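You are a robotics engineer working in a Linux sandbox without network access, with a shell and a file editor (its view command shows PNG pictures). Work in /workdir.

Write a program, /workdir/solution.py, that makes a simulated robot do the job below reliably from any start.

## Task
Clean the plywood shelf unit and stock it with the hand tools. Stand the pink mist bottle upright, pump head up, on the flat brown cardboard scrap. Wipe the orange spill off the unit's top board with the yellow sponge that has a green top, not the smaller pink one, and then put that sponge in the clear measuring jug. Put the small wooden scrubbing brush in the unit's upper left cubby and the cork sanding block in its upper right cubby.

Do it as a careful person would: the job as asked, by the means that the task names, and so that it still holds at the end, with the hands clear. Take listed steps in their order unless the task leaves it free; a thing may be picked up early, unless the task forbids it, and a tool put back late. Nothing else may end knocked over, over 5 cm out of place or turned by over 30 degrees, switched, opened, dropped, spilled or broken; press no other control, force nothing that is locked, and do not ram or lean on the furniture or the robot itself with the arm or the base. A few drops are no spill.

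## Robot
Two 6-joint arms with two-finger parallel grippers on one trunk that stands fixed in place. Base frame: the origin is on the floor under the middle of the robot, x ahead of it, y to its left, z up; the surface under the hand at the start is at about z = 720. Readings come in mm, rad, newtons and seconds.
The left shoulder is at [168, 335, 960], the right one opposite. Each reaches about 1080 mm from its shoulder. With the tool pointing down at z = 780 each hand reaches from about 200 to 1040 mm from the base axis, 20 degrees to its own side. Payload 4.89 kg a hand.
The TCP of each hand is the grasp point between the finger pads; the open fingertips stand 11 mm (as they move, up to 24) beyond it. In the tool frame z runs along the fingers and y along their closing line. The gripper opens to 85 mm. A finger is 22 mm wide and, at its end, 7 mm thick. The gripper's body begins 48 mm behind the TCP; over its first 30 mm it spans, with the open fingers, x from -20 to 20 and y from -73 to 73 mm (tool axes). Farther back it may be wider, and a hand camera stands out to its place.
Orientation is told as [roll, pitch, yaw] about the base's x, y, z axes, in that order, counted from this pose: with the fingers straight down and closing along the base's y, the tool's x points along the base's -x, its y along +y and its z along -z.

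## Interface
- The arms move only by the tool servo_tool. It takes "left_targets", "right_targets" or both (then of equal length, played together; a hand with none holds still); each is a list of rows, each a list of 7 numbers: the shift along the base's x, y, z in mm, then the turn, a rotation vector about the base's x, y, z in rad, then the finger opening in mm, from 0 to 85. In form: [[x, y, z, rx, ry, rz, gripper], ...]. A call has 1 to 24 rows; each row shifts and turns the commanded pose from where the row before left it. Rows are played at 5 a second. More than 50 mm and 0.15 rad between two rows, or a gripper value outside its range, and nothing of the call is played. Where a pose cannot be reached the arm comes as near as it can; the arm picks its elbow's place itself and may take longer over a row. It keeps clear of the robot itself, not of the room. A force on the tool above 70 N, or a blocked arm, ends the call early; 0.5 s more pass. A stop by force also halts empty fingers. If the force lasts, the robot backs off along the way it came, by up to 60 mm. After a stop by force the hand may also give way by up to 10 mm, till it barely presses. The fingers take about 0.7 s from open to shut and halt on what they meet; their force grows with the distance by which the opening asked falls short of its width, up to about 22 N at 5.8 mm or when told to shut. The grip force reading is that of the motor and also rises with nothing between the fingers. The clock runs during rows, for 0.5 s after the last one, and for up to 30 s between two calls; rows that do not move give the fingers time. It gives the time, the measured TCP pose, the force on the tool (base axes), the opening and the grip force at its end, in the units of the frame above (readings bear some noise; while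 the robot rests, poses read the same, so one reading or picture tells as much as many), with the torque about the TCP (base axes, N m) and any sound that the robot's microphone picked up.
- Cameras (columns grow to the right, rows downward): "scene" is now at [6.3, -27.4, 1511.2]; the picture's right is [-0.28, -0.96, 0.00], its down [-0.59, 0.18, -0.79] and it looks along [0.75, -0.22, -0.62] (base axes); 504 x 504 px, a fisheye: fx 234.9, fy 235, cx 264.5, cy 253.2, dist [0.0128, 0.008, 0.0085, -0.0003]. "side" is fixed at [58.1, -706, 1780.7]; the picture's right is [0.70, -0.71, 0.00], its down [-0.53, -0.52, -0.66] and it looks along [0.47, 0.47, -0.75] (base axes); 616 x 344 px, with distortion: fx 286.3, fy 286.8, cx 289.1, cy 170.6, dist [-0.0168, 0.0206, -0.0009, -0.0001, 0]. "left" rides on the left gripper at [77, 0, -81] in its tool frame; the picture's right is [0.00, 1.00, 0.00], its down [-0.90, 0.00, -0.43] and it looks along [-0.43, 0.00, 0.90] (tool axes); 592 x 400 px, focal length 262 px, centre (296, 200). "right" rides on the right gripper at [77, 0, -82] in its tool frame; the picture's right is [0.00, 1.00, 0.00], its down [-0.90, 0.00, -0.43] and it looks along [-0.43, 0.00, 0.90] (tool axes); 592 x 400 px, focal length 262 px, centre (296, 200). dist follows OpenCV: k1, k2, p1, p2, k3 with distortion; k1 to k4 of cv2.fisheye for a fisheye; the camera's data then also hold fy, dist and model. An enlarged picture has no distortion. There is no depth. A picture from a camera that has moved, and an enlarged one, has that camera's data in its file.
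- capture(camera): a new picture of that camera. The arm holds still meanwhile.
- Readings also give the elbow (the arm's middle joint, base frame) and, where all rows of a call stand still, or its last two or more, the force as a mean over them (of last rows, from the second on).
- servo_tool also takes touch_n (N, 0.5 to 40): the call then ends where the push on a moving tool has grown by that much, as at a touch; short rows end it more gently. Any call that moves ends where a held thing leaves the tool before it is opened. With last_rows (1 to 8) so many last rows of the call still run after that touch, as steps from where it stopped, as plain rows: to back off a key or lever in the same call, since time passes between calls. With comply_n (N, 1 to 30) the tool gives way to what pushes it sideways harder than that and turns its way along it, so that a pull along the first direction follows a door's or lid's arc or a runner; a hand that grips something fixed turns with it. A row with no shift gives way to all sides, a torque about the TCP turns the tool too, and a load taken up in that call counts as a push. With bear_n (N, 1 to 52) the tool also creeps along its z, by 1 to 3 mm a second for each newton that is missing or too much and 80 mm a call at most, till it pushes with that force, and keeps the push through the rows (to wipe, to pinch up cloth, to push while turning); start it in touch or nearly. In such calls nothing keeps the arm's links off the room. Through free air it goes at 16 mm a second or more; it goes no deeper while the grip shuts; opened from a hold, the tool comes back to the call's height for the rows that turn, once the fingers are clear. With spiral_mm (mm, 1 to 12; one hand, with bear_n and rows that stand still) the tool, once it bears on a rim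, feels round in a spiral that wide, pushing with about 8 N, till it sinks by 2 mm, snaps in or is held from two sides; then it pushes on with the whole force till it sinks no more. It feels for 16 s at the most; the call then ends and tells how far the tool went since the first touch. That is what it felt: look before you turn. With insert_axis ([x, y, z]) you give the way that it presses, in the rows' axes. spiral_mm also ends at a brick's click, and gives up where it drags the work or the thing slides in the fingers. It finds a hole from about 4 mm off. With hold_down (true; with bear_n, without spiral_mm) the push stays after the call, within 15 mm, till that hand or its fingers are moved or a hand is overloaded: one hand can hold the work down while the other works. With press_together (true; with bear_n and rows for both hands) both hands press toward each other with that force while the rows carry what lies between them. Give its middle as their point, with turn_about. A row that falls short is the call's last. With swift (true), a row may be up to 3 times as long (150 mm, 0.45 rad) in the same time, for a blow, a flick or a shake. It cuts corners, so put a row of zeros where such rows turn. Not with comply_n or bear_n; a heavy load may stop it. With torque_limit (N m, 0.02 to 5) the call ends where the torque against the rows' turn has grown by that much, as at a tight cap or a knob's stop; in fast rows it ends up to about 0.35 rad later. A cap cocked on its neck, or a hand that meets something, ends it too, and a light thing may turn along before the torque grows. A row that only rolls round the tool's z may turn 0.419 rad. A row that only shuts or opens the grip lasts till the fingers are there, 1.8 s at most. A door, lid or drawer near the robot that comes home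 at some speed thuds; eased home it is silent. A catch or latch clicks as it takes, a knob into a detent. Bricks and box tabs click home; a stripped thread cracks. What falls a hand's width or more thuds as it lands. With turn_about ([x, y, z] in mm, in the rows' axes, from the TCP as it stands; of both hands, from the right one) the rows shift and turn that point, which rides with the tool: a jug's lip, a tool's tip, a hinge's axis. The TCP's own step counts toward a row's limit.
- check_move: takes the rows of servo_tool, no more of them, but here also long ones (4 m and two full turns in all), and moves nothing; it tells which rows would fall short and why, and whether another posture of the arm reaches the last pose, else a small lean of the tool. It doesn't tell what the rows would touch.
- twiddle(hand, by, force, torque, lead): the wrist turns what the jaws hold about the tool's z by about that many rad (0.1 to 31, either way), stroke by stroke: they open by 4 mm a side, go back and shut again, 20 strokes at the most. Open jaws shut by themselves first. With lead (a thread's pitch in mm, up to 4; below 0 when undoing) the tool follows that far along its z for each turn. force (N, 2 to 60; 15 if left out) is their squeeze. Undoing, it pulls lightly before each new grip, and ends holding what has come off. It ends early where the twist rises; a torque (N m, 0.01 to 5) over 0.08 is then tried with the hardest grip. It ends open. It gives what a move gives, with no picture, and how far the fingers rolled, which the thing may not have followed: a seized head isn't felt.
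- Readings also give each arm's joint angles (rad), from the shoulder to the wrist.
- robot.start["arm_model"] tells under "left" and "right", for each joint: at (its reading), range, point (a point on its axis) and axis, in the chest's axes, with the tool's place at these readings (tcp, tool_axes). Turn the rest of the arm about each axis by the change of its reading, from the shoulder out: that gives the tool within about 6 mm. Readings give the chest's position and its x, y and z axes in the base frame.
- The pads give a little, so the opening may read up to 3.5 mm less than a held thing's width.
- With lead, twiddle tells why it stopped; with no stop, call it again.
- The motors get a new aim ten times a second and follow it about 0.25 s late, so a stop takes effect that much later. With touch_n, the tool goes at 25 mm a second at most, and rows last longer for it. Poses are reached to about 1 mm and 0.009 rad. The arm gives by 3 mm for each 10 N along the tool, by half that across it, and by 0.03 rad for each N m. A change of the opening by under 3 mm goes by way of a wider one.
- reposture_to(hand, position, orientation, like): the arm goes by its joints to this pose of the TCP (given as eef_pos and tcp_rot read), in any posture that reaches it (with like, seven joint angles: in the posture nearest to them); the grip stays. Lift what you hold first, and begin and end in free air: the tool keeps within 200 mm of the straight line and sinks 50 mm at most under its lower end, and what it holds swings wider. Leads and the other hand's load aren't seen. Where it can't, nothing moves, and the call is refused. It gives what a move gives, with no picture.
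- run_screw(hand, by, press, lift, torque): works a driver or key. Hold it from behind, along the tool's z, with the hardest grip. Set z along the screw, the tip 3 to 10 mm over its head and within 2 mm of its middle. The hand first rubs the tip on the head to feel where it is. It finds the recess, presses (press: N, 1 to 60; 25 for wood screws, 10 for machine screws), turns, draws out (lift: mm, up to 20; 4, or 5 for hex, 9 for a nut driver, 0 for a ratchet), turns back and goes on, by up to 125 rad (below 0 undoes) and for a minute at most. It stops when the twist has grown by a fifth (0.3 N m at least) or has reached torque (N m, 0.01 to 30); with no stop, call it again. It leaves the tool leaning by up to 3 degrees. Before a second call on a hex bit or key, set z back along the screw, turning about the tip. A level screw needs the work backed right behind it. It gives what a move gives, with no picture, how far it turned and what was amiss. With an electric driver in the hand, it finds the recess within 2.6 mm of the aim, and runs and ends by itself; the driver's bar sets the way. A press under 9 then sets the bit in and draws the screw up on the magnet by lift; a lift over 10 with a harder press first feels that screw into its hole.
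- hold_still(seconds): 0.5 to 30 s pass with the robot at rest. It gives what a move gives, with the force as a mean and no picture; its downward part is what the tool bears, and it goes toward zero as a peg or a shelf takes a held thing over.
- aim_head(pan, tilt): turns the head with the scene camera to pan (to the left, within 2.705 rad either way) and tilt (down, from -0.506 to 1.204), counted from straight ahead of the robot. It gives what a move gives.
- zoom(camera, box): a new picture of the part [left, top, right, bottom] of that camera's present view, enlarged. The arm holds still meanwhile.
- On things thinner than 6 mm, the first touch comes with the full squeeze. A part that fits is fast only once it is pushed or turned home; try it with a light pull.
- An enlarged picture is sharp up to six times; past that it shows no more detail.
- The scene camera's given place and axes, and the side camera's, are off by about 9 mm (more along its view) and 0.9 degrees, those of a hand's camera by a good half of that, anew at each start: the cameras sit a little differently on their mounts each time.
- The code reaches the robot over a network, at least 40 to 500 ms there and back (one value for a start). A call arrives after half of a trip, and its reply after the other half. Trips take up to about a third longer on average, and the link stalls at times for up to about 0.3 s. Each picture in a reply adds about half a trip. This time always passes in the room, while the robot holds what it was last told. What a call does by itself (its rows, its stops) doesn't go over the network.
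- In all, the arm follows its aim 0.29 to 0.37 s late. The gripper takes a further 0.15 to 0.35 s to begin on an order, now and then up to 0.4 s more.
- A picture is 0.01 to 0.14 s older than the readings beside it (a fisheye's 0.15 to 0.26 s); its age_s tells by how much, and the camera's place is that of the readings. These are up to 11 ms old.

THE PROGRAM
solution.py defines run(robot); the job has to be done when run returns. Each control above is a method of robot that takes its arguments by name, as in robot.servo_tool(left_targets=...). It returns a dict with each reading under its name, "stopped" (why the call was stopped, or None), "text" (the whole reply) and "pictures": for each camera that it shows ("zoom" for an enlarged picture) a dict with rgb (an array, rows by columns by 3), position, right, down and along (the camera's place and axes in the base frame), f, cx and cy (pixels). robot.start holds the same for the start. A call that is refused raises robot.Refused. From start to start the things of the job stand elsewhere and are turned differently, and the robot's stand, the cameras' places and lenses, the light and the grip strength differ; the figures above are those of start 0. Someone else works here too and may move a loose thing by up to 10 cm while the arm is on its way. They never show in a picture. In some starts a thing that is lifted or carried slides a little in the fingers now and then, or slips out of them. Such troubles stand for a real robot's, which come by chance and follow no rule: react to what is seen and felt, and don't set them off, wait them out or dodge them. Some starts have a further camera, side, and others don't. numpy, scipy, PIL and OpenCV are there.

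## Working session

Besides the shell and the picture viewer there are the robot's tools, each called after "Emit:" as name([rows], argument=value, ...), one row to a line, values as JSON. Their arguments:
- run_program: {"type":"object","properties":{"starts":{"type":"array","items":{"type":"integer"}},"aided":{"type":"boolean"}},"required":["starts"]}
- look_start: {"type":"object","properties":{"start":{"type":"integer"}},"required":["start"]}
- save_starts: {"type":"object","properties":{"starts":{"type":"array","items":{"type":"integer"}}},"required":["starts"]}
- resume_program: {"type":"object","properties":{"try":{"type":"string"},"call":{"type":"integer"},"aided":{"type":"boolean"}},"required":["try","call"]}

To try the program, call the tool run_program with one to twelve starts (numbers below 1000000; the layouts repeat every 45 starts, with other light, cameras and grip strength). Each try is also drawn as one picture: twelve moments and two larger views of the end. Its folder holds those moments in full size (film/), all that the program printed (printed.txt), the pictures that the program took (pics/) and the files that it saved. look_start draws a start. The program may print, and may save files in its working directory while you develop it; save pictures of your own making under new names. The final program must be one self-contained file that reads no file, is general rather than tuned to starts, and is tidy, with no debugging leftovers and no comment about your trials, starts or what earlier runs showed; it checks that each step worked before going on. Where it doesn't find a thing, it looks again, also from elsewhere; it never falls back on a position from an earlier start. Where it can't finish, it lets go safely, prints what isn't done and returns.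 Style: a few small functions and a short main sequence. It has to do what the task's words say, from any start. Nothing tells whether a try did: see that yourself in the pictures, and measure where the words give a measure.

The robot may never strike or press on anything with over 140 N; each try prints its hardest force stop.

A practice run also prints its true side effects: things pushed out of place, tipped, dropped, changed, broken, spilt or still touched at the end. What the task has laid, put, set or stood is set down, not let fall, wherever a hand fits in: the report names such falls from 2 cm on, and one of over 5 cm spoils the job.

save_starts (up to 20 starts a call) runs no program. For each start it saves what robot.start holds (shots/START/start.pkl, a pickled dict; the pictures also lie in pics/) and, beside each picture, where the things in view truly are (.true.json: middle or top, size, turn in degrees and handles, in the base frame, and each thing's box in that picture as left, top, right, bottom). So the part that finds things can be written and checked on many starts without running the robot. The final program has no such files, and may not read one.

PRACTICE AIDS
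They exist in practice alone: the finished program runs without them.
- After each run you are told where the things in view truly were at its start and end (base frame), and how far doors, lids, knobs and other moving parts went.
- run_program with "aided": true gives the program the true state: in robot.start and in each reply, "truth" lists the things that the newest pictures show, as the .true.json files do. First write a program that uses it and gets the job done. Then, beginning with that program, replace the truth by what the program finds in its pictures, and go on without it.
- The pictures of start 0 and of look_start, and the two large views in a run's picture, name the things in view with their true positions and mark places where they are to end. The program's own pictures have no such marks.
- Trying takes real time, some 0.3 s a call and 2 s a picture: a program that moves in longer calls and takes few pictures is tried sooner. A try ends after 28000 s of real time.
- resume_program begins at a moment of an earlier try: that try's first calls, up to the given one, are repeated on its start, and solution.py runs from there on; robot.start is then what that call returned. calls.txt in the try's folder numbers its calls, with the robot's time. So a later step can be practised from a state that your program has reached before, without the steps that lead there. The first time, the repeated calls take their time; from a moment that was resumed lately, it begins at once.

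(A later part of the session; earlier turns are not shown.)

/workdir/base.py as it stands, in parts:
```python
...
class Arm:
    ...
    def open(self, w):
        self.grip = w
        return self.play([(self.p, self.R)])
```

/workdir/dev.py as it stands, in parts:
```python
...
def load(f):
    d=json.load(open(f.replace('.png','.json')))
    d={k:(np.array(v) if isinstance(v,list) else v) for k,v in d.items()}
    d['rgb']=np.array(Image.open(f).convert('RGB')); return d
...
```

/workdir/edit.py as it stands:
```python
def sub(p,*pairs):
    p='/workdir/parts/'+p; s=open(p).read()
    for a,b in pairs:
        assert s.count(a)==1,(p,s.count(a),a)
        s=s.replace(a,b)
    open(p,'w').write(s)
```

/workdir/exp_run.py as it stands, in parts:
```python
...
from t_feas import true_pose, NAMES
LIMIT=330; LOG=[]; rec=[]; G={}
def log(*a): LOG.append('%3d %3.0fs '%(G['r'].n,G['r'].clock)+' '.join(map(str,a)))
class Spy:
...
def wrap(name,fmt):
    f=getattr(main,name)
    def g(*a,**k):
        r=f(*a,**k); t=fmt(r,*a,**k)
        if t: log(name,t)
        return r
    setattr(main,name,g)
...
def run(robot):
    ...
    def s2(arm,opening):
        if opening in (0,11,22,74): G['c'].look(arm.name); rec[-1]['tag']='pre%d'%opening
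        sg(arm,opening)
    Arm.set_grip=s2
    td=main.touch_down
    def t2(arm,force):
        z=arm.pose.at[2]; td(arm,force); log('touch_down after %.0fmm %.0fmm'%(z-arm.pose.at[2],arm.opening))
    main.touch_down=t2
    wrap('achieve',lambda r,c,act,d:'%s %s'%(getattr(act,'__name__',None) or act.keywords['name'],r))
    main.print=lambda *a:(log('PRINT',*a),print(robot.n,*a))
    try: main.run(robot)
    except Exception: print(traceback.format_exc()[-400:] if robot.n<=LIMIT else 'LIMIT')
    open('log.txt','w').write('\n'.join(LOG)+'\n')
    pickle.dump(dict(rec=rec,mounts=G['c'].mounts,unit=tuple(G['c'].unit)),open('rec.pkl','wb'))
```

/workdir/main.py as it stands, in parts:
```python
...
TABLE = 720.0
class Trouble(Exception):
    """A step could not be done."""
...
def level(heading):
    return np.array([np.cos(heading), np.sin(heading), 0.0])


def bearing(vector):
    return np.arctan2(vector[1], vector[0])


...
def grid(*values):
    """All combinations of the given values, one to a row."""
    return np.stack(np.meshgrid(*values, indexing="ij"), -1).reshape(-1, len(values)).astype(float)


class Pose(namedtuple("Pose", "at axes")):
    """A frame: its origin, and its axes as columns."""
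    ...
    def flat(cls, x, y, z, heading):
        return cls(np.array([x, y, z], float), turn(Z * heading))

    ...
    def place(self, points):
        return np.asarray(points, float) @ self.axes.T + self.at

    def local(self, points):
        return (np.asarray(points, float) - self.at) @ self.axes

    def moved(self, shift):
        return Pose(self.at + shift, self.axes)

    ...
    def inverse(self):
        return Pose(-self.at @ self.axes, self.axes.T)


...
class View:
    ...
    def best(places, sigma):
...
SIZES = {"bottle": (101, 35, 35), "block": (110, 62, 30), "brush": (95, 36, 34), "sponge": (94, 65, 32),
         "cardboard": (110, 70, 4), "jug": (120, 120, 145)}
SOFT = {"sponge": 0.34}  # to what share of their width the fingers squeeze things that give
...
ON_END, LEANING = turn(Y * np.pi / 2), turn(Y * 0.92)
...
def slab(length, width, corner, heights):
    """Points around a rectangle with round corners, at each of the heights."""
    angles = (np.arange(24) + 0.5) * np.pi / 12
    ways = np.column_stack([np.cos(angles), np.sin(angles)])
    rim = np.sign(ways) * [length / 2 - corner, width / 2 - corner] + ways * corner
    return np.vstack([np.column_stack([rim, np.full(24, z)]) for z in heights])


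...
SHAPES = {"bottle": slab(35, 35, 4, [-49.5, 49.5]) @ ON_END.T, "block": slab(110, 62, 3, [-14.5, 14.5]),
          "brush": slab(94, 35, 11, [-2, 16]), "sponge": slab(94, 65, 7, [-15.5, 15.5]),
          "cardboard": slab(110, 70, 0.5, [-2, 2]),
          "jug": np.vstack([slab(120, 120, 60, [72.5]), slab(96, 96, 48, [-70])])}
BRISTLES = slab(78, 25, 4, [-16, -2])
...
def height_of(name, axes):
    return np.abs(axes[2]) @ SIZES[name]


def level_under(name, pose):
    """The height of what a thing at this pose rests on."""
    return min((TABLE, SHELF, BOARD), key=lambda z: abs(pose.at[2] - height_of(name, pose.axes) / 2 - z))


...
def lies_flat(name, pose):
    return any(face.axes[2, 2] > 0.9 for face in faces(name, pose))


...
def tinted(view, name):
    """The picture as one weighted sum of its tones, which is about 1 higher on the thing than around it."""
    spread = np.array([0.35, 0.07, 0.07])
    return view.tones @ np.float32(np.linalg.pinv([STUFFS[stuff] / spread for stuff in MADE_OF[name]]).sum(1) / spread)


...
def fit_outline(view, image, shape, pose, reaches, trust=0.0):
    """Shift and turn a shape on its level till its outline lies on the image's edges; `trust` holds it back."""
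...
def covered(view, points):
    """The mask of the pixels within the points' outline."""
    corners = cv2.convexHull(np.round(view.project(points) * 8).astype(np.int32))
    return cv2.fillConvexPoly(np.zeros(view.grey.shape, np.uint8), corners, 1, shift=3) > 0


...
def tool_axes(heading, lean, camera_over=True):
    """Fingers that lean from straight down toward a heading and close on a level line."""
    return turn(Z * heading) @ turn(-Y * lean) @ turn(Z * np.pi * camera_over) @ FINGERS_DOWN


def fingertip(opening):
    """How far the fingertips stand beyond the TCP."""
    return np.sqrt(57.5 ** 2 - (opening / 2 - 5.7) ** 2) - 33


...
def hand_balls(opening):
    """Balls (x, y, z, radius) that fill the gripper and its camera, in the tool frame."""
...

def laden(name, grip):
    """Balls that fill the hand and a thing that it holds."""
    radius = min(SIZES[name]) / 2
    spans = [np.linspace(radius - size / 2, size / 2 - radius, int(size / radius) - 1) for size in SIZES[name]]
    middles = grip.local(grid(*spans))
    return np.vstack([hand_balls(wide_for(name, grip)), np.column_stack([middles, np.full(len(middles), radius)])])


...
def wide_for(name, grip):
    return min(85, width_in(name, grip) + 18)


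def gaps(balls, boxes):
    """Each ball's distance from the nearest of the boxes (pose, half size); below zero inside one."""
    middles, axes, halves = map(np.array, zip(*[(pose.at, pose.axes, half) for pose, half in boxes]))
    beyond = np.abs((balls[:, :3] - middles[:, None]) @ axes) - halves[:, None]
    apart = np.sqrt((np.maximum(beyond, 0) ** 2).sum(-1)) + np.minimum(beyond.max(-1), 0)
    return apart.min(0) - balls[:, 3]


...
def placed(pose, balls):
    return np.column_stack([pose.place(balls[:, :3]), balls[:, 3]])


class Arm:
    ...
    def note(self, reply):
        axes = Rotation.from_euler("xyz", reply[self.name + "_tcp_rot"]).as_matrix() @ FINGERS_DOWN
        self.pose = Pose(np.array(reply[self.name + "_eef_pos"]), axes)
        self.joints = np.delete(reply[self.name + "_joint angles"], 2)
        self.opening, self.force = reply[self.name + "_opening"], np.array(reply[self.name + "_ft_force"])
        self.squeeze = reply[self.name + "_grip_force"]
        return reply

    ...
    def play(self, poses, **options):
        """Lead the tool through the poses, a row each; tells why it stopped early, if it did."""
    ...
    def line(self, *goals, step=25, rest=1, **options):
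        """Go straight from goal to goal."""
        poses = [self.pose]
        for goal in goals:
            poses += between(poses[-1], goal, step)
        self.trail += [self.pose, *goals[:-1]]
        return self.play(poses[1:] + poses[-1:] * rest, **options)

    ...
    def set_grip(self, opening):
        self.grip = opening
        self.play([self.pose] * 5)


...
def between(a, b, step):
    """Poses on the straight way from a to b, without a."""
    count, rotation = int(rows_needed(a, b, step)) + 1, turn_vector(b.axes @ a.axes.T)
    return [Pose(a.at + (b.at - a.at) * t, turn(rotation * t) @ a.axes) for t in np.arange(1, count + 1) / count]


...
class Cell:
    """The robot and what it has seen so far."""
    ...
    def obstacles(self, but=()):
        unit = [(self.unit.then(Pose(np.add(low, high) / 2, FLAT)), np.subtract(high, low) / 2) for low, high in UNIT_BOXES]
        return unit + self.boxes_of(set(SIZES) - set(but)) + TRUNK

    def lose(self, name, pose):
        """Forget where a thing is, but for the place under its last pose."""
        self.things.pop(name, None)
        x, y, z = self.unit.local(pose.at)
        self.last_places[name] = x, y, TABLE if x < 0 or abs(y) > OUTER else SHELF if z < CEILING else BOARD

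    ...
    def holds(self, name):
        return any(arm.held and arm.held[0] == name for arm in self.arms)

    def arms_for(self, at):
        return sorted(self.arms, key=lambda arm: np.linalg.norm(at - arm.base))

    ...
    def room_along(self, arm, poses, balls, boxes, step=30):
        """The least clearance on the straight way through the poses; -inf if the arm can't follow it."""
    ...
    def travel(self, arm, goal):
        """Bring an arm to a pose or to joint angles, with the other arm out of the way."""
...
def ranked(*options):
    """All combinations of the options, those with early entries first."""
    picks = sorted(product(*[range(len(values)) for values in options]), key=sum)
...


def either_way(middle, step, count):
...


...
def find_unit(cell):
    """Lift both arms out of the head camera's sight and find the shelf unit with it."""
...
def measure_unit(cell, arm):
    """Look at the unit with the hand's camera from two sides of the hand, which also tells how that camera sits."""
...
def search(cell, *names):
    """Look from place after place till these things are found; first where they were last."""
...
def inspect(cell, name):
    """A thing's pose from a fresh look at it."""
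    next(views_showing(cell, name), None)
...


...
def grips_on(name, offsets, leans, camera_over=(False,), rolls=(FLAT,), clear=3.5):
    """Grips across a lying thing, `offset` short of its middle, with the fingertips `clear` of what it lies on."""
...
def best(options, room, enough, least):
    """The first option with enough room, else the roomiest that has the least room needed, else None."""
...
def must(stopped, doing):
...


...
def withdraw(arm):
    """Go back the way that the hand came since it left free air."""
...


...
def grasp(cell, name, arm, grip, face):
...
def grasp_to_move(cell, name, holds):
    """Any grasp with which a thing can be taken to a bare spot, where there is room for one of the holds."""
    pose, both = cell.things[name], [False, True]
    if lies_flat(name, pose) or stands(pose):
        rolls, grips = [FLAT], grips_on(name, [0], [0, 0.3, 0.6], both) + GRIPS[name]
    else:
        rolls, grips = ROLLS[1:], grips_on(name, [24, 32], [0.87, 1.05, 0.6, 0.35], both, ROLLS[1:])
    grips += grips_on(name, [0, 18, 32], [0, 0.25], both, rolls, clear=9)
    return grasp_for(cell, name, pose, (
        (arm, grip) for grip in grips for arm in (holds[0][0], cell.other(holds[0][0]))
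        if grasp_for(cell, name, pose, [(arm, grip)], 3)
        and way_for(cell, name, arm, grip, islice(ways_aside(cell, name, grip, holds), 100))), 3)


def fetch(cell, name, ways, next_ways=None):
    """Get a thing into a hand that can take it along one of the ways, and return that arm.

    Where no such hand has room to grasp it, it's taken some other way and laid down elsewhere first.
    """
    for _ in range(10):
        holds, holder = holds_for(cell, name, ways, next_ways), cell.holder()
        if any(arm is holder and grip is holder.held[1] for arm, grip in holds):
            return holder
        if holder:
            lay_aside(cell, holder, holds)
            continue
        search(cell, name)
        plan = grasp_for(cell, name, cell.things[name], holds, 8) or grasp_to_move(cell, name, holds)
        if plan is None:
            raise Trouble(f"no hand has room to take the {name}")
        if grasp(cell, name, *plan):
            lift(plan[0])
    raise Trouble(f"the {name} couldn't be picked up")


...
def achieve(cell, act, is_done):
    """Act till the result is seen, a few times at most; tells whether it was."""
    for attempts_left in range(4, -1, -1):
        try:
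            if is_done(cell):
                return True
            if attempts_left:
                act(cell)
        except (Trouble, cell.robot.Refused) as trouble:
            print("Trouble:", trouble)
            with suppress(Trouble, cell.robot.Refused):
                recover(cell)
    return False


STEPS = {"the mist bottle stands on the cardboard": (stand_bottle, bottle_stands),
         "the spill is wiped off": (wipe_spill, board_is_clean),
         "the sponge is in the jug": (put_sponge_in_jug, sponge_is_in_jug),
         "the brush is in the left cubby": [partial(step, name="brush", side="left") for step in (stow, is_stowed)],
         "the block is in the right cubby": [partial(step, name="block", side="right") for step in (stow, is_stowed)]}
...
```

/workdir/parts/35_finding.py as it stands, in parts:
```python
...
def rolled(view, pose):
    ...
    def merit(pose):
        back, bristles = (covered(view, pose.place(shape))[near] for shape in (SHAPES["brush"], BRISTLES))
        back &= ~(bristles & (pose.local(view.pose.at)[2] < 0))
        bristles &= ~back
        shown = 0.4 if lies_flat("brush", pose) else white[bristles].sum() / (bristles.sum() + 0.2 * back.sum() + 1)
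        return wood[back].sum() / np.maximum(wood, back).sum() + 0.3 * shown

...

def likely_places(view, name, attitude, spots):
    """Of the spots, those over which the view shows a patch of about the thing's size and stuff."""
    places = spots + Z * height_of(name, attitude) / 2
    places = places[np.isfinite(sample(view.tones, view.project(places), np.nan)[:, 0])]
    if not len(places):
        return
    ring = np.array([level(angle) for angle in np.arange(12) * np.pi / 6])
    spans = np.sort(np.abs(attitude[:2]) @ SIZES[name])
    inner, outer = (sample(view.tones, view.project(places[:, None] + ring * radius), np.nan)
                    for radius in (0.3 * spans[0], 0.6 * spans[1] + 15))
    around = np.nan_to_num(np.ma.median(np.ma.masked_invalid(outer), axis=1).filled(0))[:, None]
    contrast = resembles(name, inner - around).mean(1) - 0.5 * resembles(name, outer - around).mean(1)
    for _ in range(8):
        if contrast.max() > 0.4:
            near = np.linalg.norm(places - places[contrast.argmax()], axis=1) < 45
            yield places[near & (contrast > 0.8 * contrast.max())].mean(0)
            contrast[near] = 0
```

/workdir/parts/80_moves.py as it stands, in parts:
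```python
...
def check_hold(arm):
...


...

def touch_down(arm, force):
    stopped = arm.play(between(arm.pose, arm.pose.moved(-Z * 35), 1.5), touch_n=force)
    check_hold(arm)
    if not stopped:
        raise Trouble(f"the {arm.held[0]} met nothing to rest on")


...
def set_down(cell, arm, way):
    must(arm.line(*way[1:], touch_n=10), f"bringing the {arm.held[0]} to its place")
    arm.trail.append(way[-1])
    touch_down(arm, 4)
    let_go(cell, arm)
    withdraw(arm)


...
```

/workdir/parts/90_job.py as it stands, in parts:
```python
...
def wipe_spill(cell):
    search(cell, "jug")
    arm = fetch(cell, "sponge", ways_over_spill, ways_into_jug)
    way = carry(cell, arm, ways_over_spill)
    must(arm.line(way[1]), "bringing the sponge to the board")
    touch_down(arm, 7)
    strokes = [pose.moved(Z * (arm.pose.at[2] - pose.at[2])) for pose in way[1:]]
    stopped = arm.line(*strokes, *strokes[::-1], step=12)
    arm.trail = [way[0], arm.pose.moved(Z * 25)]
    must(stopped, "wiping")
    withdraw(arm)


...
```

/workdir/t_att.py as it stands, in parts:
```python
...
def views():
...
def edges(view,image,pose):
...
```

View /tmp/m.png

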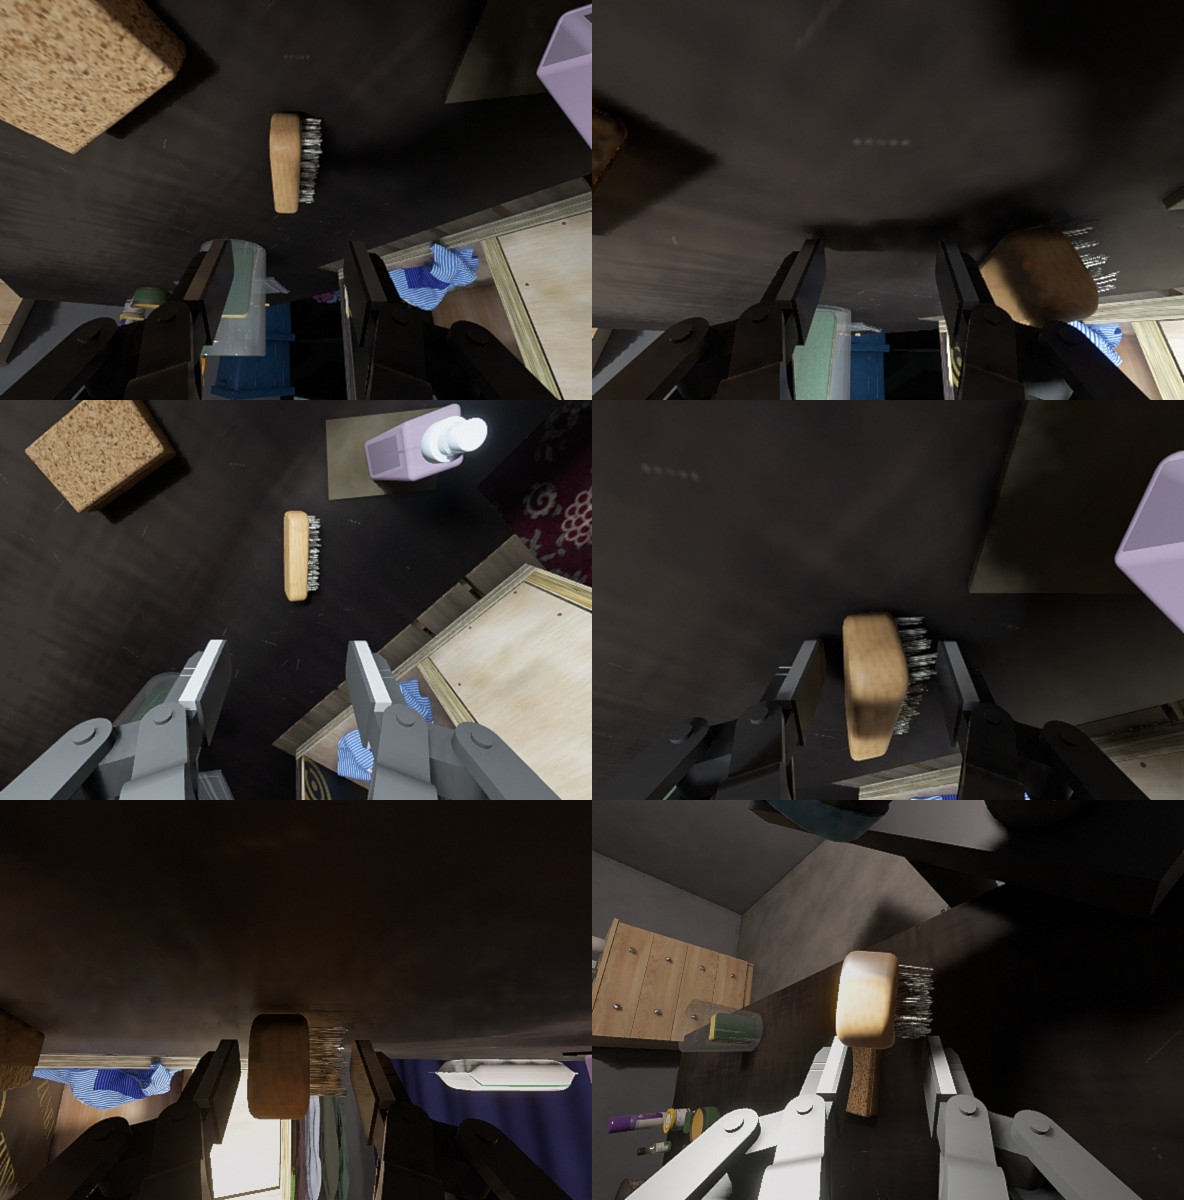

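```bash
cd /workdir
python - <<'E'
from edit import sub
sub('40_arm.py',
('''def laden(name, grip):
    """Balls that fill the hand and a thing that it holds."""
    radius = min(SIZES[name]) / 2
    spans = [np.linspace(radius - size / 2, size / 2 - radius, int(size / radius) - 1) for size in SIZES[name]]
    middles = grip.local(grid(*spans))
    return np.vstack([hand_balls(wide_for(name, grip)), np.column_stack([middles, np.full(len(middles), radius)])])
''','''def filling(name):
    """Balls that fill a thing, in its frame."""
    radius = min(SIZES[name]) / 2
    return grid(*[np.linspace(radius - size / 2, size / 2 - radius, int(size / radius) - 1) for size in SIZES[name]], [radius])


def laden(name, grip):
    """Balls that fill the hand and a thing that it holds."""
    return np.vstack([hand_balls(wide_for(name, grip)), placed(grip.inverse(), filling(name))])
'''))
s=open('parts/70_plans.py').read()
s+='''

def way_to_drag(cell, name):
    """An arm, and its tool's poses to touch a thing's top with the fingertips and draw it toward the open table."""
    pose, boxes = cell.things[name], cell.obstacles(but=[name])

    def openness(shift):
        x, y, _ = cell.unit.local(pose.at + shift)
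        room = [min(60, gaps(placed(pose.moved(share * shift), filling(name)), boxes).min()) for share in (0.2, 0.5, 1)]
        return sum(room) - 0.3 * np.hypot(x + 300, y) - 1000 * (x < -490)

    def ways():
        shift = max((75 * level(k * np.pi / 8) for k in range(16)), key=openness)
        for arm, *turned in ranked(cell.arms_for(pose.at), either_way(bearing(-shift), 0.52, 6), (0.3, 0, 0.6, 0.9), (True, False)):
            axes = tool_axes(*turned)
            tip = axes @ [-9 * np.sign(axes[2, 0]), 0, fingertip(15)]
            touch = Pose(pose.at + Z * (height_of(name, pose.axes) / 2 + 12) - tip, axes)
            yield arm, [touch.moved(step) for step in (Z * 150, 0, shift, shift + Z * 150)]

    return best(ways(), lambda option: cell.room_along(*option, hand_balls(15), boxes), 10, 3)
'''
open('parts/70_plans.py','w').write(s)
sub('80_moves.py',
('grips += grips_on(name, [0, 18, 32], [0, 0.25], both, rolls, clear=9)','grips += grips_on(name, [0, 18, 32], [0, 0.25, 0.55, 0.87], both, rolls, clear=9)'),
('''def fetch(''','''def drag_clear(cell, name):
    """Draw a thing that no hand can get around toward the open table, under the fingertips."""
    pose = inspect(cell, name)
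    plan = level_under(name, pose) == TABLE and way_to_drag(cell, name)
    if not plan:
        raise Trouble(f"no hand has room to take the {name}")
    arm, (above, start, end, away) = plan
    cell.travel(arm, above)
    arm.set_grip(15)
    must(arm.line(start, touch_n=10), f"reaching for the {name}")
    if arm.play(between(start, start.moved(-Z * 22), 1.5), touch_n=4):
        arm.line(arm.pose.moved(end.at - start.at), step=6)
        arm.trail = [away]
    cell.lose(name, arm.pose)
    withdraw(arm)


def fetch('''),
('''        if plan is None:
            raise Trouble(f"no hand has room to take the {name}")
        if grasp(cell''','''        if plan is None:
            drag_clear(cell, name)
        elif grasp(cell'''))
sub('90_job.py',('range(4, -1, -1)','range(7, -1, -1)'))
E
./build.sh
cat > exp_part.py <<'E'
import sys; sys.path.insert(0,'/workdir')
import main, exp_run
from main import *
def short(robot):
    cell=main.Cell(robot); find_unit(cell)
    for arm in cell.arms: measure_unit(cell,arm)
    cell.things.update(jug=Pose.flat(683,-8,792,-1.47),cardboard=Pose.flat(111,694,722,-2.2),sponge=Pose(np.array([683,-8,767.]),ON_END))
    cell.last_places.update(block=(-60,-130,TABLE),bottle=(-380,426,TABLE))
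    search(cell,'bottle','block')
    main.achieve(cell,*STEPS["the block is in the right cubby"])
    main.achieve(cell,*STEPS["the mist bottle stands on the cardboard"])
main.run=short; exp_run.LIMIT=220
run=exp_run.run
E
python - <<'E'
s=open('/workdir/exp_run.py').read()
s=s.replace("    wrap('achieve'","    wrap('drag_clear',lambda r,c,n:n)\n    wrap('achieve'")
open('/workdir/exp_run.py','w').write(s)
E
cp exp_part.py solution.py; sed -n '270,277p' runs/025_start61/calls.txt
```

```text
270 634.3 s servo_tool
271 634.4 s check_move
272 638.4 s servo_tool
273 638.4 s capture
274 640.8 s servo_tool
275 642.2 s servo_tool
276 643.9 s servo_tool
277 645.2 s servo_tool
```

Emit:
resume_program(try="025_start61", call=272, aided=true)

```text
start 61: the program ran to its end; ended at 1006 s after 162 calls; force stops 0; side effects: none; picture: runs/026_start61/film.png
truly, at the start (base frame, mm): mist bottle middle [628.0, 814.0, 966.0], turned -46.0 degrees; cardboard scrap middle [111.0, 694.0, 722.0], turned -126.0 degrees; sponge middle [689.0, 372.0, 736.0]; measuring jug middle [685.0, -23.0, 792.0], turned -84.0 degrees; small scrubbing brush middle [371.0, 421.0, 737.0], turned 84.0 degrees; upper left cubby top [709.0, 833.0, 949.0], turned -45.0 degrees; sanding block middle [502.0, 371.0, 735.0], turned -145.0 degrees; upper right cubby top [853.0, 689.0, 949.0], turned -45.0 degrees
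truly, at the end (base frame, mm): mist bottle middle [113.0, 694.0, 778.0], turned 80.0 degrees; cardboard scrap middle [111.0, 694.0, 722.0], turned -126.0 degrees; sponge middle [680.0, -7.0, 771.0]; measuring jug middle [685.0, -23.0, 792.0], turned -84.0 degrees; small scrubbing brush middle [656.0, 779.0, 966.0], turned 45.0 degrees; upper left cubby top [709.0, 833.0, 949.0], turned -45.0 degrees; sanding block middle [806.0, 641.0, 964.0], turned -134.0 degrees; upper right cubby top [853.0, 689.0, 949.0], turned -45.0 degrees; mist button middle [113.0, 694.0, 860.0], slid to -0.0 (shut 0.0, open 5.0); pump head middle [113.0, 694.0, 792.0], turned 80.0 degrees
truly, parts that move: mist button slides from 0 (shut) to 5 (open) mm: -0 at the start, -0 to -0 on the way, -0 at the end; plywood drawer slides from 0 (shut) to 190 (open) mm: 0 at the start, 0 to 0 on the way, 0 at the end; spray cleaner trigger turns from 0 (shut) to 20 (open) degrees: -0 at the start, -0 to -0 on the way, -0 at the end
94 Trouble: lifting the block: stopped in row 10 (left hand): the held thing left the tool; the commanded pose is now the measured one
```

```bash
cd /workdir && cut -c1-140 runs/026_start61/log.txt
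```

```text
 31 695s locate #4 bottle new s1.00,1.0 err[7, 0, -4] -1deg tilt90
 43 720s locate #6 block new s1.00,1.0 err[-2, -2, 0] 0deg tilt0
 46 724s locate #7 block shift1 s1.00,1.0 err[-1, -2, 0] 0deg tilt0
 54 750s drag_clear block
 58 758s locate #8 block new s1.00,1.0 err[-2, -3, 0] 0deg tilt0
 61 761s locate #9 block shift1 s1.00,1.0 err[-1, -2, 0] 0deg tilt0
 61 761s locate #9 brush new s0.77,1.0 err[2, -3, 0] -2deg tilt0
 67 779s    TRUTH block [736.0, 535.0, 735.0] -> [735.0, 532.0, 735.0] 0
 68 782s drag_clear block
 71 784s locate #10 block new s1.00,1.0 err[-2, -2, 0] 0deg tilt0
 74 787s locate #11 block shift0 s1.00,1.0 err[-2, -2, 0] 0deg tilt0
 80 805s    TRUTH block [735.0, 532.0, 735.0] -> [699.0, 496.0, 735.0] 0
 81 808s drag_clear block
 84 810s locate #12 block new s1.00,1.0 err[-2, -1, 0] 0deg tilt0
 88 818s locate #13 block shift2 s1.00,1.0 err[0, -1, 0] 0deg tilt0
 90 823s locate #14 block shift1 s0.99,1.0 err[1, -1, 0] 0deg tilt0
 93 831s grasp block left lean49 -> True 62mm 35N
 94 833s    INHAND block [30, 1, -91] tilt-0 z735
 94 833s     stopped in row 10 (left hand): the held thing left the tool; the commanded pose is now the measured one 
 94 833s PRINT Trouble: lifting the block: stopped in row 10 (left hand): the held thing left the tool; the commanded pose is now the measur
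101 846s locate #16 block new s1.00,1.0 err[-1, -1, 0] 0deg tilt0
105 853s locate #17 block shift2 s1.00,1.0 err[0, -1, 0] 0deg tilt0
107 858s locate #18 block shift0 s0.99,1.0 err[0, -1, 0] 0deg tilt0
110 866s grasp block left lean49 -> True 62mm 34N
111 870s    INHAND block [0, 0, 1] tilt-0 z908
116 886s touch_down after 12mm 62mm
122 899s locate #21 block shift2 s0.82,1.0 err[1, 1, 0] 0deg tilt0
122 899s achieve block True
127 911s locate #22 bottle shift3 s0.90,1.0 err[6, -2, -4] 0deg tilt90
129 916s locate #23 bottle shift2 s0.89,1.0 err[5, -2, -4] 0deg tilt90
132 924s grasp bottle left lean32 -> True 35mm 34N
133 927s    INHAND bottle [-4, 0, 3] tilt+0 z911
139 947s touch_down after 20mm 35mm
145 956s locate #26 bottle shift2 s0.91,1.0 err[2, 2, 1] 0deg tilt90
147 962s locate #27 bottle shift1 s0.89,0.9 err[1, 1, 1] 0deg tilt90
150 969s grasp bottle left lean50 -> True 34mm 35N
151 973s    INHAND bottle [-2, 0, 0] tilt-0 z907
155 982s locate #29 cardboard shift1 s0.83,1.0 err[0, -1, 0] 0deg tilt0
157 995s touch_down after 18mm 34mm
162 1006s locate #30 bottle shift2 s0.88,1.0 err[2, -1, -4] 0deg tilt0
162 1006s achieve stand_bottle True
```

```bash
cd /workdir && cat > exp_drag.py <<'E'
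import sys,pickle; sys.path.insert(0,'/workdir')
from main import *
def run(robot):
    r=pickle.load(open('/workdir/runs/025_start61/rec.pkl','rb'))
    cell=Cell(robot); cell.unit=Pose(*r['unit']); cell.mounts.update(r['mounts'])
    cell.things={k:Pose(*p) for k,p in r['rec'][-1]['things'].items()}; cell.things['block']=Pose.flat(735,534,735,np.radians(156))
    for name,extra in (('block',0),('block',3),('block',1.5),('block',5)):
        pose=inspect(cell,name); arm,(above,start,end,away)=way_to_drag(cell,name)
        cell.travel(arm,above); arm.set_grip(15); arm.line(start,touch_n=10)
        s=arm.play(between(start,start.moved(-Z*22),1.5),touch_n=4); z=arm.pose.at[2]; F=[arm.force.round(1).tolist()]
        p=arm.pose.moved(-Z*extra)
        arm.note(robot.servo_tool(**{arm.name+'_targets':[[0,0,-extra,0,0,0,15],[0,0,0,0,0,0,15]]})); F.append(arm.force.round(1).tolist())
        for k in range(2):
            d=(end.at-start.at)/12
            arm.note(robot.servo_tool(**{arm.name+'_targets':[[*map(float,d),0,0,0,15]]*5})); F.append(arm.force.round(1).tolist())
        arm.trail=[away]; withdraw(arm); now=inspect(cell,name)
        print(extra,'lean%.0f'%np.degrees(np.arccos(-start.axes[2,2])),'down%.1f'%(start.at[2]-z),(end.at-start.at).round(),(now.at-pose.at).round(),F)
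E
cp exp_drag.py solution.py
```

```text
(no output)
```

Emit:
resume_program(try="025_start61", call=272, aided=true)

```text
start 61: the program ran to its end; ended at 768 s after 64 calls; force stops 0; side effects: none; picture: runs/027_start61/film.png
truly, at the start (base frame, mm): mist bottle middle [628.0, 814.0, 966.0], turned -46.0 degrees; cardboard scrap middle [111.0, 694.0, 722.0], turned -126.0 degrees; sponge middle [689.0, 372.0, 736.0]; measuring jug middle [685.0, -23.0, 792.0], turned -84.0 degrees; small scrubbing brush middle [371.0, 421.0, 737.0], turned 84.0 degrees; upper left cubby top [709.0, 833.0, 949.0], turned -45.0 degrees; sanding block middle [502.0, 371.0, 735.0], turned -145.0 degrees; upper right cubby top [853.0, 689.0, 949.0], turned -45.0 degrees
truly, at the end (base frame, mm): mist bottle middle [107.0, 695.0, 741.0], turned -101.0 degrees; cardboard scrap middle [111.0, 694.0, 722.0], turned -126.0 degrees; sponge middle [680.0, -7.0, 771.0]; measuring jug middle [685.0, -23.0, 792.0], turned -84.0 degrees; small scrubbing brush middle [656.0, 779.0, 966.0], turned 45.0 degrees; sanding block middle [570.0, 468.0, 735.0], turned 156.0 degrees; upper right cubby top [853.0, 689.0, 949.0], turned -45.0 degrees
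truly, parts that move: plywood drawer slides from 0 (shut) to 190 (open) mm: 0 at the start, 0 to 0 on the way, 0 at the end
0 lean34 down11.2 [-53. -53.   0.] [-1. -0.  0.] [[0.5, 0.4, 1.3], [0.0, 0.3, -0.3], [0.4, 0.0, 0.7], [0.2, 0.7, -0.1]]
3 lean34 down11.2 [-53. -53.   0.] [-44. -43.   0.] [[0.6, 0.1, 0.3], [-0.1, -0.3, 6.8], [1.5, 1.8, 6.5], [1.6, 1.7, 3.7]]
1.5 lean17 down11.8 [-69. -29.   0.] [-59. -24.   0.] [[-0.2, 0.0, 1.3], [-0.3, 0.3, 4.8], [1.7, 0.2, 5.0], [1.2, 0.4, 4.8]]
5 lean17 down11.6 [-75.   0.   0.] [-62.  -0.   0.] [[1.0, -0.4, -1.4], [-1.7, 0.6, 11.4], [3.0, -1.2, 10.9], [4.0, -0.1, 11.7]]
```

```bash
cd /workdir && python - <<'E'
from edit import sub
sub('80_moves.py',
('''        arm.line(arm.pose.moved(end.at - start.at), step=6)
''','''        pressed = arm.pose.moved(-Z * 3)
        arm.line(pressed, pressed.moved(end.at - start.at), step=6)
'''))
E
./build.sh; OMP_NUM_THREADS=1 python -W ignore t_brush.py | cut -c1-100
cat > /tmp/t4.py <<'E'
import sys; sys.path.insert(0,'/workdir')
from t_att import views, edges
from data import *
def parts(view,pose):
    near=covered(view,pose.place(slab(130,80,40,[-17,17])))&np.isfinite(view.tones[...,0])
    pale,redder,yellower=(view.tones[near]-np.median(view.tones[near],axis=0)).T
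    tan=np.clip((redder+yellower)/np.percentile(redder+yellower,96)*3.3-1.1,0,1); white=np.clip(pale/.5,0,1)*(1-tan)
    def merit(pose):
        back,bristles=(covered(view,pose.place(shape))[near] for shape in (SHAPES['brush'],BRISTLES))
        back&=~(bristles&(pose.local(view.pose.at)[2]<0)); bristles&=~back
        return tan[back].sum()/np.maximum(tan,back).sum(),white[bristles].sum()/(bristles.sum()+.2*back.sum()+1),bristles.sum()/(back.sum()+bristles.sum()+1)
    im=tinted(view,'brush')
    ps=[fit_outline(view,im,SHAPES['brush'],Pose(pose.at,pose.axes@r),(20,12,6,3)) for r in ROLLS]
    return ps,np.array([merit(p) for p in ps])
out=[]
for d,v,p in views():
    im=tinted(v,'brush'); p0=fit_outline(v,im,SHAPES['brush'],p,(12,6,3),.5)
    if d['tilt']<20 and edges(v,im,p0)<.5: continue
    ps,sc=parts(v,p0); out.append((d['id'],d['tilt'],p.at[2],sc,[np.linalg.norm(q.at-p.at) for q in ps]))
    if d['tilt']>20: print(d['id'],d['tilt'],'z%.0f'%p.at[2],sc[:,0].round(2),sc[:,1].round(2),sc[:,2].round(1),np.round(out[-1][4]))
pickle.dump(out,open('/tmp/att.pkl','wb'))
E
OMP_NUM_THREADS=1 python -W ignore /tmp/t4.py | awk 'NR%1==0' | cut -c1-130 | grep -v "022/52:[45]\|020/45:\(84\|90\|114\)"
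```

```text
304 [('020/45:76', 90), ('020/45:77', 90), ('020/45:78', 90), ('020/45:80', 90), ('020/45:81', 90), 
020/45:76 90 z738 [0.51 0.59 0.09 0.72] [0.13 0.   0.15 0.66] [0.1 0.2 0.6 0.5] [ 1. 13.  9.  1.]
020/45:77 90 z738 [0.47 0.73 0.24 0.7 ] [0.   0.   0.26 0.66] [0.1 0.3 0.5 0.4] [10. 13.  5.  1.]
020/45:78 90 z738 [0.51 0.69 0.29 0.67] [0.   0.   0.19 0.61] [0.1 0.4 0.5 0.4] [ 7. 13. 11.  4.]
020/45:80 90 z967 [0.53 0.95 0.26 0.94] [0.   0.29 0.04 0.07] [0.  0.4 0.6 0.4] [ 7. 14.  3.  1.]
020/45:81 90 z967 [0.49 0.86 0.2  0.83] [0.   0.28 0.04 0.1 ] [0.  0.4 0.6 0.4] [ 6. 15.  5.  1.]
020/45:82 90 z967 [0.46 0.64 0.23 0.79] [0.01 0.01 0.   0.12] [0.1 0.4 0.5 0.3] [ 4. 13. 15.  3.]
020/45:87 90 z967 [0.46 0.47 0.13 0.84] [0.01 0.07 0.03 0.11] [0.1 0.1 0.6 0.5] [ 6. 12. 18.  2.]
020/45:172 90 z967 [0.53 0.2  0.37 0.89] [0.02 0.02 0.07 0.19] [0.1 0.4 0.5 0.3] [14.  1.  5.  1.]
022/52:37 180 z737 [0.45 0.38 0.69 0.13] [0.   0.24 0.75 0.08] [0.  0.2 0.6 0.5] [ 9.  6.  1. 10.]
022/52:38 180 z737 [0.48 0.38 0.72 0.28] [0.   0.29 0.51 0.19] [0.1 0.4 0.6 0.5] [16.  6.  1. 11.]
022/52:39 180 z737 [0.47 0.39 0.6  0.19] [0.   0.29 0.68 0.05] [0.  0.3 0.6 0.5] [ 9.  6.  1. 10.]
023/52:4 180 z737 [0.44 0.38 0.62 0.17] [0.   0.26 0.71 0.07] [0.  0.2 0.6 0.5] [ 9.  6.  1. 10.]
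023/52:7 180 z737 [0.55 0.58 0.68 0.14] [0.   0.29 0.62 0.02] [0.1 0.2 0.6 0.6] [10.  4.  3. 13.]
023/52:10 180 z737 [0.46 0.21 0.63 0.32] [0.   0.17 0.73 0.13] [0.  0.5 0.6 0.3] [12. 11.  1.  7.]
023/52:12 180 z737 [0.57 0.62 0.53 0.18] [0.   0.46 0.55 0.13] [0.  0.3 0.7 0.5] [6. 3. 2. 5.]
024/52:4 180 z737 [0.43 0.35 0.64 0.16] [0.   0.26 0.74 0.08] [0.  0.3 0.6 0.5] [ 9.  6.  1. 11.]
024/52:5 180 z737 [0.52 0.35 0.71 0.32] [0.   0.37 0.62 0.33] [0.1 0.4 0.5 0.4] [15.  5.  0.  5.]
024/52:6 180 z737 [0.48 0.38 0.75 0.33] [0.   0.33 0.64 0.23] [0.1 0.4 0.5 0.4] [21.  8.  0. 12.]
024/52:13 180 z737 [0.45 0.45 0.45 0.1 ] [0.   0.22 0.53 0.02] [0.1 0.1 0.6 0.6] [14.  2.  3. 16.]
025/58:43 90 z738 [0.75 0.9  0.4  0.57] [0.   0.51 0.26 0.01] [0.  0.2 0.6 0.5] [ 8.  2.  2. 15.]
025/58:44 90 z738 [0.58 0.85 0.27 0.91] [0.   0.57 0.23 0.03] [0.  0.4 0.6 0.4] [ 6.  1.  4. 15.]
025/58:45 90 z738 [0.57 0.9  0.3  0.9 ] [0.   0.52 0.18 0.03] [0.  0.4 0.6 0.4] [ 7.  0.  5. 14.]
025/58:47 77 z737 [0.88 0.86 0.4  0.48] [0.   0.25 0.15 0.01] [0.1 0.2 0.6 0.5] [10.  1.  2. 13.]
025/58:48 77 z737 [0.71 0.74 0.15 0.72] [0.   0.52 0.06 0.01] [0.  0.4 0.7 0.4] [ 3.  2.  5. 11.]
025/58:49 77 z737 [0.69 0.71 0.21 0.67] [0.   0.46 0.04 0.01] [0.  0.4 0.6 0.4] [ 4.  0.  7. 13.]
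025/58:51 77 z737 [0.66 0.76 0.19 0.86] [0.   0.33 0.05 0.15] [0.  0.4 0.6 0.3] [ 6.  2.  8. 12.]
025/58:52 77 z737 [0.71 0.78 0.29 0.68] [0.   0.31 0.07 0.08] [0.  0.3 0.6 0.4] [ 7.  3.  9. 13.]
025/58:55 77 z737 [0.68 0.76 0.24 0.69] [0.   0.39 0.02 0.01] [0.  0.4 0.6 0.4] [ 5.  1. 10. 13.]
025/59:49 90 z738 [0.53 0.48 0.12 0.8 ] [0.   0.   0.25 0.65] [0.  0.2 0.6 0.5] [3. 8. 5. 2.]
025/59:50 90 z738 [0.53 0.85 0.28 0.84] [0.   0.1  0.32 0.65] [0.1 0.3 0.5 0.4] [11. 14.  5.  0.]
025/59:51 90 z738 [0.48 0.79 0.38 0.79] [0.   0.14 0.11 0.46] [0.1 0.4 0.5 0.4] [16. 14. 12.  2.]
025/59:53 77 z737 [0.53 0.71 0.1  0.82] [0.   0.   0.22 0.65] [0.  0.2 0.6 0.5] [ 3. 13.  6.  2.]
025/59:54 77 z737 [0.6  0.87 0.24 0.79] [0.   0.02 0.12 0.51] [0.1 0.3 0.6 0.4] [ 9. 13.  9.  1.]
025/59:55 77 z737 [0.58 0.8  0.31 0.77] [0.   0.07 0.12 0.41] [0.1 0.4 0.5 0.4] [13. 14. 10.  2.]
025/61:34 90 z738 [0.55 0.78 0.13 0.83] [0.   0.62 0.23 0.  ] [0.  0.5 0.7 0.3] [ 4.  2.  5. 16.]
025/61:35 90 z738 [0.55 0.88 0.29 0.93] [0.   0.66 0.28 0.  ] [0.1 0.4 0.6 0.3] [10.  1.  6. 15.]
025/61:36 90 z738 [0.61 0.71 0.39 0.74] [0.   0.44 0.2  0.22] [0.1 0.4 0.5 0.3] [12.  3.  9. 15.]
```

```bash
cd /workdir && cat > /tmp/t5.py <<'E'
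import pickle,numpy as np,itertools
D=pickle.load(open('/tmp/att.pkl','rb')); res=[]
for w,w0,b in itertools.product((.3,.5,.8,1.2),(0,.15,.25),(0.04,.08,.12,.16,.2,.25,.3)):
    mf=[];mt=[]
    for id,tilt,z,sc,e in D:
        t=sc[:,0]+w*np.maximum(sc[:,1]-w0,0); t[0]+=b
        k=0 if tilt<20 else 2 if tilt>150 else (1 if e[1]<e[3] else 3)
        (mt if k else mf).append((round(t[k]-np.delete(t,k).max(),2),id))
    mf.sort(); mt.sort()
    loss=sum(np.clip(.08-m,0,.15) for m,_ in mf)+sum(np.clip(.08-m,0,.15) for m,_ in mt)
    res.append((round(loss,2),w,w0,b,mf[:4],mt[:7]))
for r in sorted(res)[:5]: print(str(r).replace('np.float64',''))
E
python /tmp/t5.py
```

```text
((1.16), 0.8, 0, 0.3, [((0.03), '018/57:3'), ((0.07), '018/57:4'), ((0.13), '018/47:3'), ((0.14), '022/47:4')], [((-0.82), '020/45:172'), ((-0.29), '020/45:90'), ((-0.19), '020/45:84'), ((-0.17), '020/45:80'), ((-0.17), '020/45:81'), ((-0.13), '025/58:47'), ((-0.02), '023/52:12')])
((1.16), 0.8, 0.25, 0.12, [((0.05), '018/57:3'), ((0.08), '026/61:2'), ((0.09), '018/57:4'), ((0.09), '020/45:31')], [((-0.68), '020/45:172'), ((-0.16), '020/45:90'), ((-0.14), '025/58:47'), ((-0.06), '020/45:81'), ((-0.04), '025/58:51'), ((-0.03), '020/45:80'), ((-0.02), '020/45:84')])
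((1.18), 0.8, 0.15, 0.16, [((0.01), '018/57:3'), ((0.05), '018/57:4'), ((0.09), '018/47:3'), ((0.1), '022/47:4')], [((-0.72), '020/45:172'), ((-0.24), '020/45:90'), ((-0.14), '020/45:81'), ((-0.11), '020/45:80'), ((-0.11), '025/58:47'), ((-0.1), '020/45:84'), ((-0.02), '023/52:12')])
((1.18), 0.8, 0.15, 0.2, [((0.05), '018/57:3'), ((0.09), '018/57:4'), ((0.13), '018/47:3'), ((0.14), '022/47:4')], [((-0.72), '020/45:172'), ((-0.24), '020/45:90'), ((-0.15), '025/58:47'), ((-0.14), '020/45:81'), ((-0.11), '020/45:80'), ((-0.1), '020/45:84'), ((-0.02), '023/52:12')])
((1.18), 1.2, 0.25, 0.16, [((0.01), '018/57:3'), ((0.06), '018/57:4'), ((0.12), '026/61:2'), ((0.13), '020/45:31')], [((-0.68), '020/45:172'), ((-0.22), '020/45:90'), ((-0.18), '025/58:47'), ((-0.07), '020/45:81'), ((-0.05), '020/45:80'), ((-0.03), '020/45:84'), ((-0.02), '025/58:52')])
```

```bash
cd /workdir && python - <<'E'
from edit import sub
s=open('parts/35_finding.py').read(); i=s.index('        shown = 0.4'); j=s.index('def likely_places')
s=s[:i]+'''        shown = white[bristles].sum() / (bristles.sum() + 0.2 * back.sum() + 1)
        return wood[back].sum() / np.maximum(wood, back).sum() + 0.8 * max(shown - 0.25, 0) + 0.12 * lies_flat("brush", pose)

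    image = tinted(view, "brush")
    other = max((fit_outline(view, image, SHAPES["brush"], Pose(pose.at, pose.axes @ roll), (20, 12, 6, 3))
                 for roll in ROLLS[1:]), key=merit)
    return other if merit(other) > merit(pose) + 0.04 else pose


'''+s[j:]
open('parts/35_finding.py','w').write(s)
sub('80_moves.py',
('''def touch_down(arm, force):
    stopped = arm.play(between(arm.pose, arm.pose.moved(-Z * 35), 1.5), touch_n=force)
    check_hold(arm)
    if not stopped:
        raise Trouble(f"the {arm.held[0]} met nothing to rest on")
''','''def touch_down(arm, force, by=35):
    """Lower the tool slowly till it pushes on something; tells whether it does."""
    return bool(arm.play(between(arm.pose, arm.pose.moved(-Z * by), 1.5), touch_n=force))
'''),
('''    touch_down(arm, 4)
    let_go''','''    touches = touch_down(arm, 4)
    check_hold(arm)
    if not touches and arm.held[0] not in SOFT:
        raise Trouble(f"the {arm.held[0]} met nothing to rest on")
    let_go'''),
('''    if arm.play(between(start, start.moved(-Z * 22), 1.5), touch_n=4):''','''    if touch_down(arm, 4, by=22):'''))
sub('90_job.py',
('''    touch_down(arm, 7)
''','''    if not touch_down(arm, 7):
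        raise Trouble("the sponge didn't meet the board")
    check_hold(arm)
'''))
s=open('exp_run.py').read()
s=s.replace('''    def t2(arm,force):
        z=arm.pose.at[2]; td(arm,force); log('touch_down after %.0fmm %.0fmm'%(z-arm.pose.at[2],arm.opening))''','''    def t2(arm,force,**k):
        z=arm.pose.at[2]; r=td(arm,force,**k); log('touch_down after %.0fmm %.0fmm %s'%(z-arm.pose.at[2],arm.opening,'' if r else 'NO TOUCH')); return r''').replace('LIMIT=330','LIMIT=520')
open('exp_run.py','w').write(s)
E
./build.sh; cp exp_run.py solution.py; cat lg.sh; OMP_NUM_THREADS=1 python -W ignore fake.py 3 15
```

```text
#!/bin/bash
# lg.sh PATTERN : the unusual lines of the logs
for d in /workdir/runs/$1; do echo "== $(basename $d)"; grep -v -E "shift[0-4] s(0\.[6-9]|1\.0)|new s(0\.[89]|1\.0). err\[-?[0-3], -?[0-3], -?[0-4]\] -?[0-9]deg|achieve .* True|grasp .*-> True|touch_down after ([0-9]|1[0-9]|2[0-4])mm|spill_in.*(clean|\(2[0-9][0-9],)|green_in_jug.*True|job is done|INHAND [a-z]* \[-?[0-5], -?[0-5], -?[0-5]\] tilt.[0-4] |TRUTH sponge.*736.0\] None" $d/log.txt | cut -c1-${2:-130} | head -${3:-25}; done
3 11s bot:r69 bot:r60 spo:r54o bru:r50 up12 blo:r49 up12
15 6s bot:l69 bot:l60 spo:l0 spo:l49o bru:l0 bru:l50 up12 blo:l49 up12
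```

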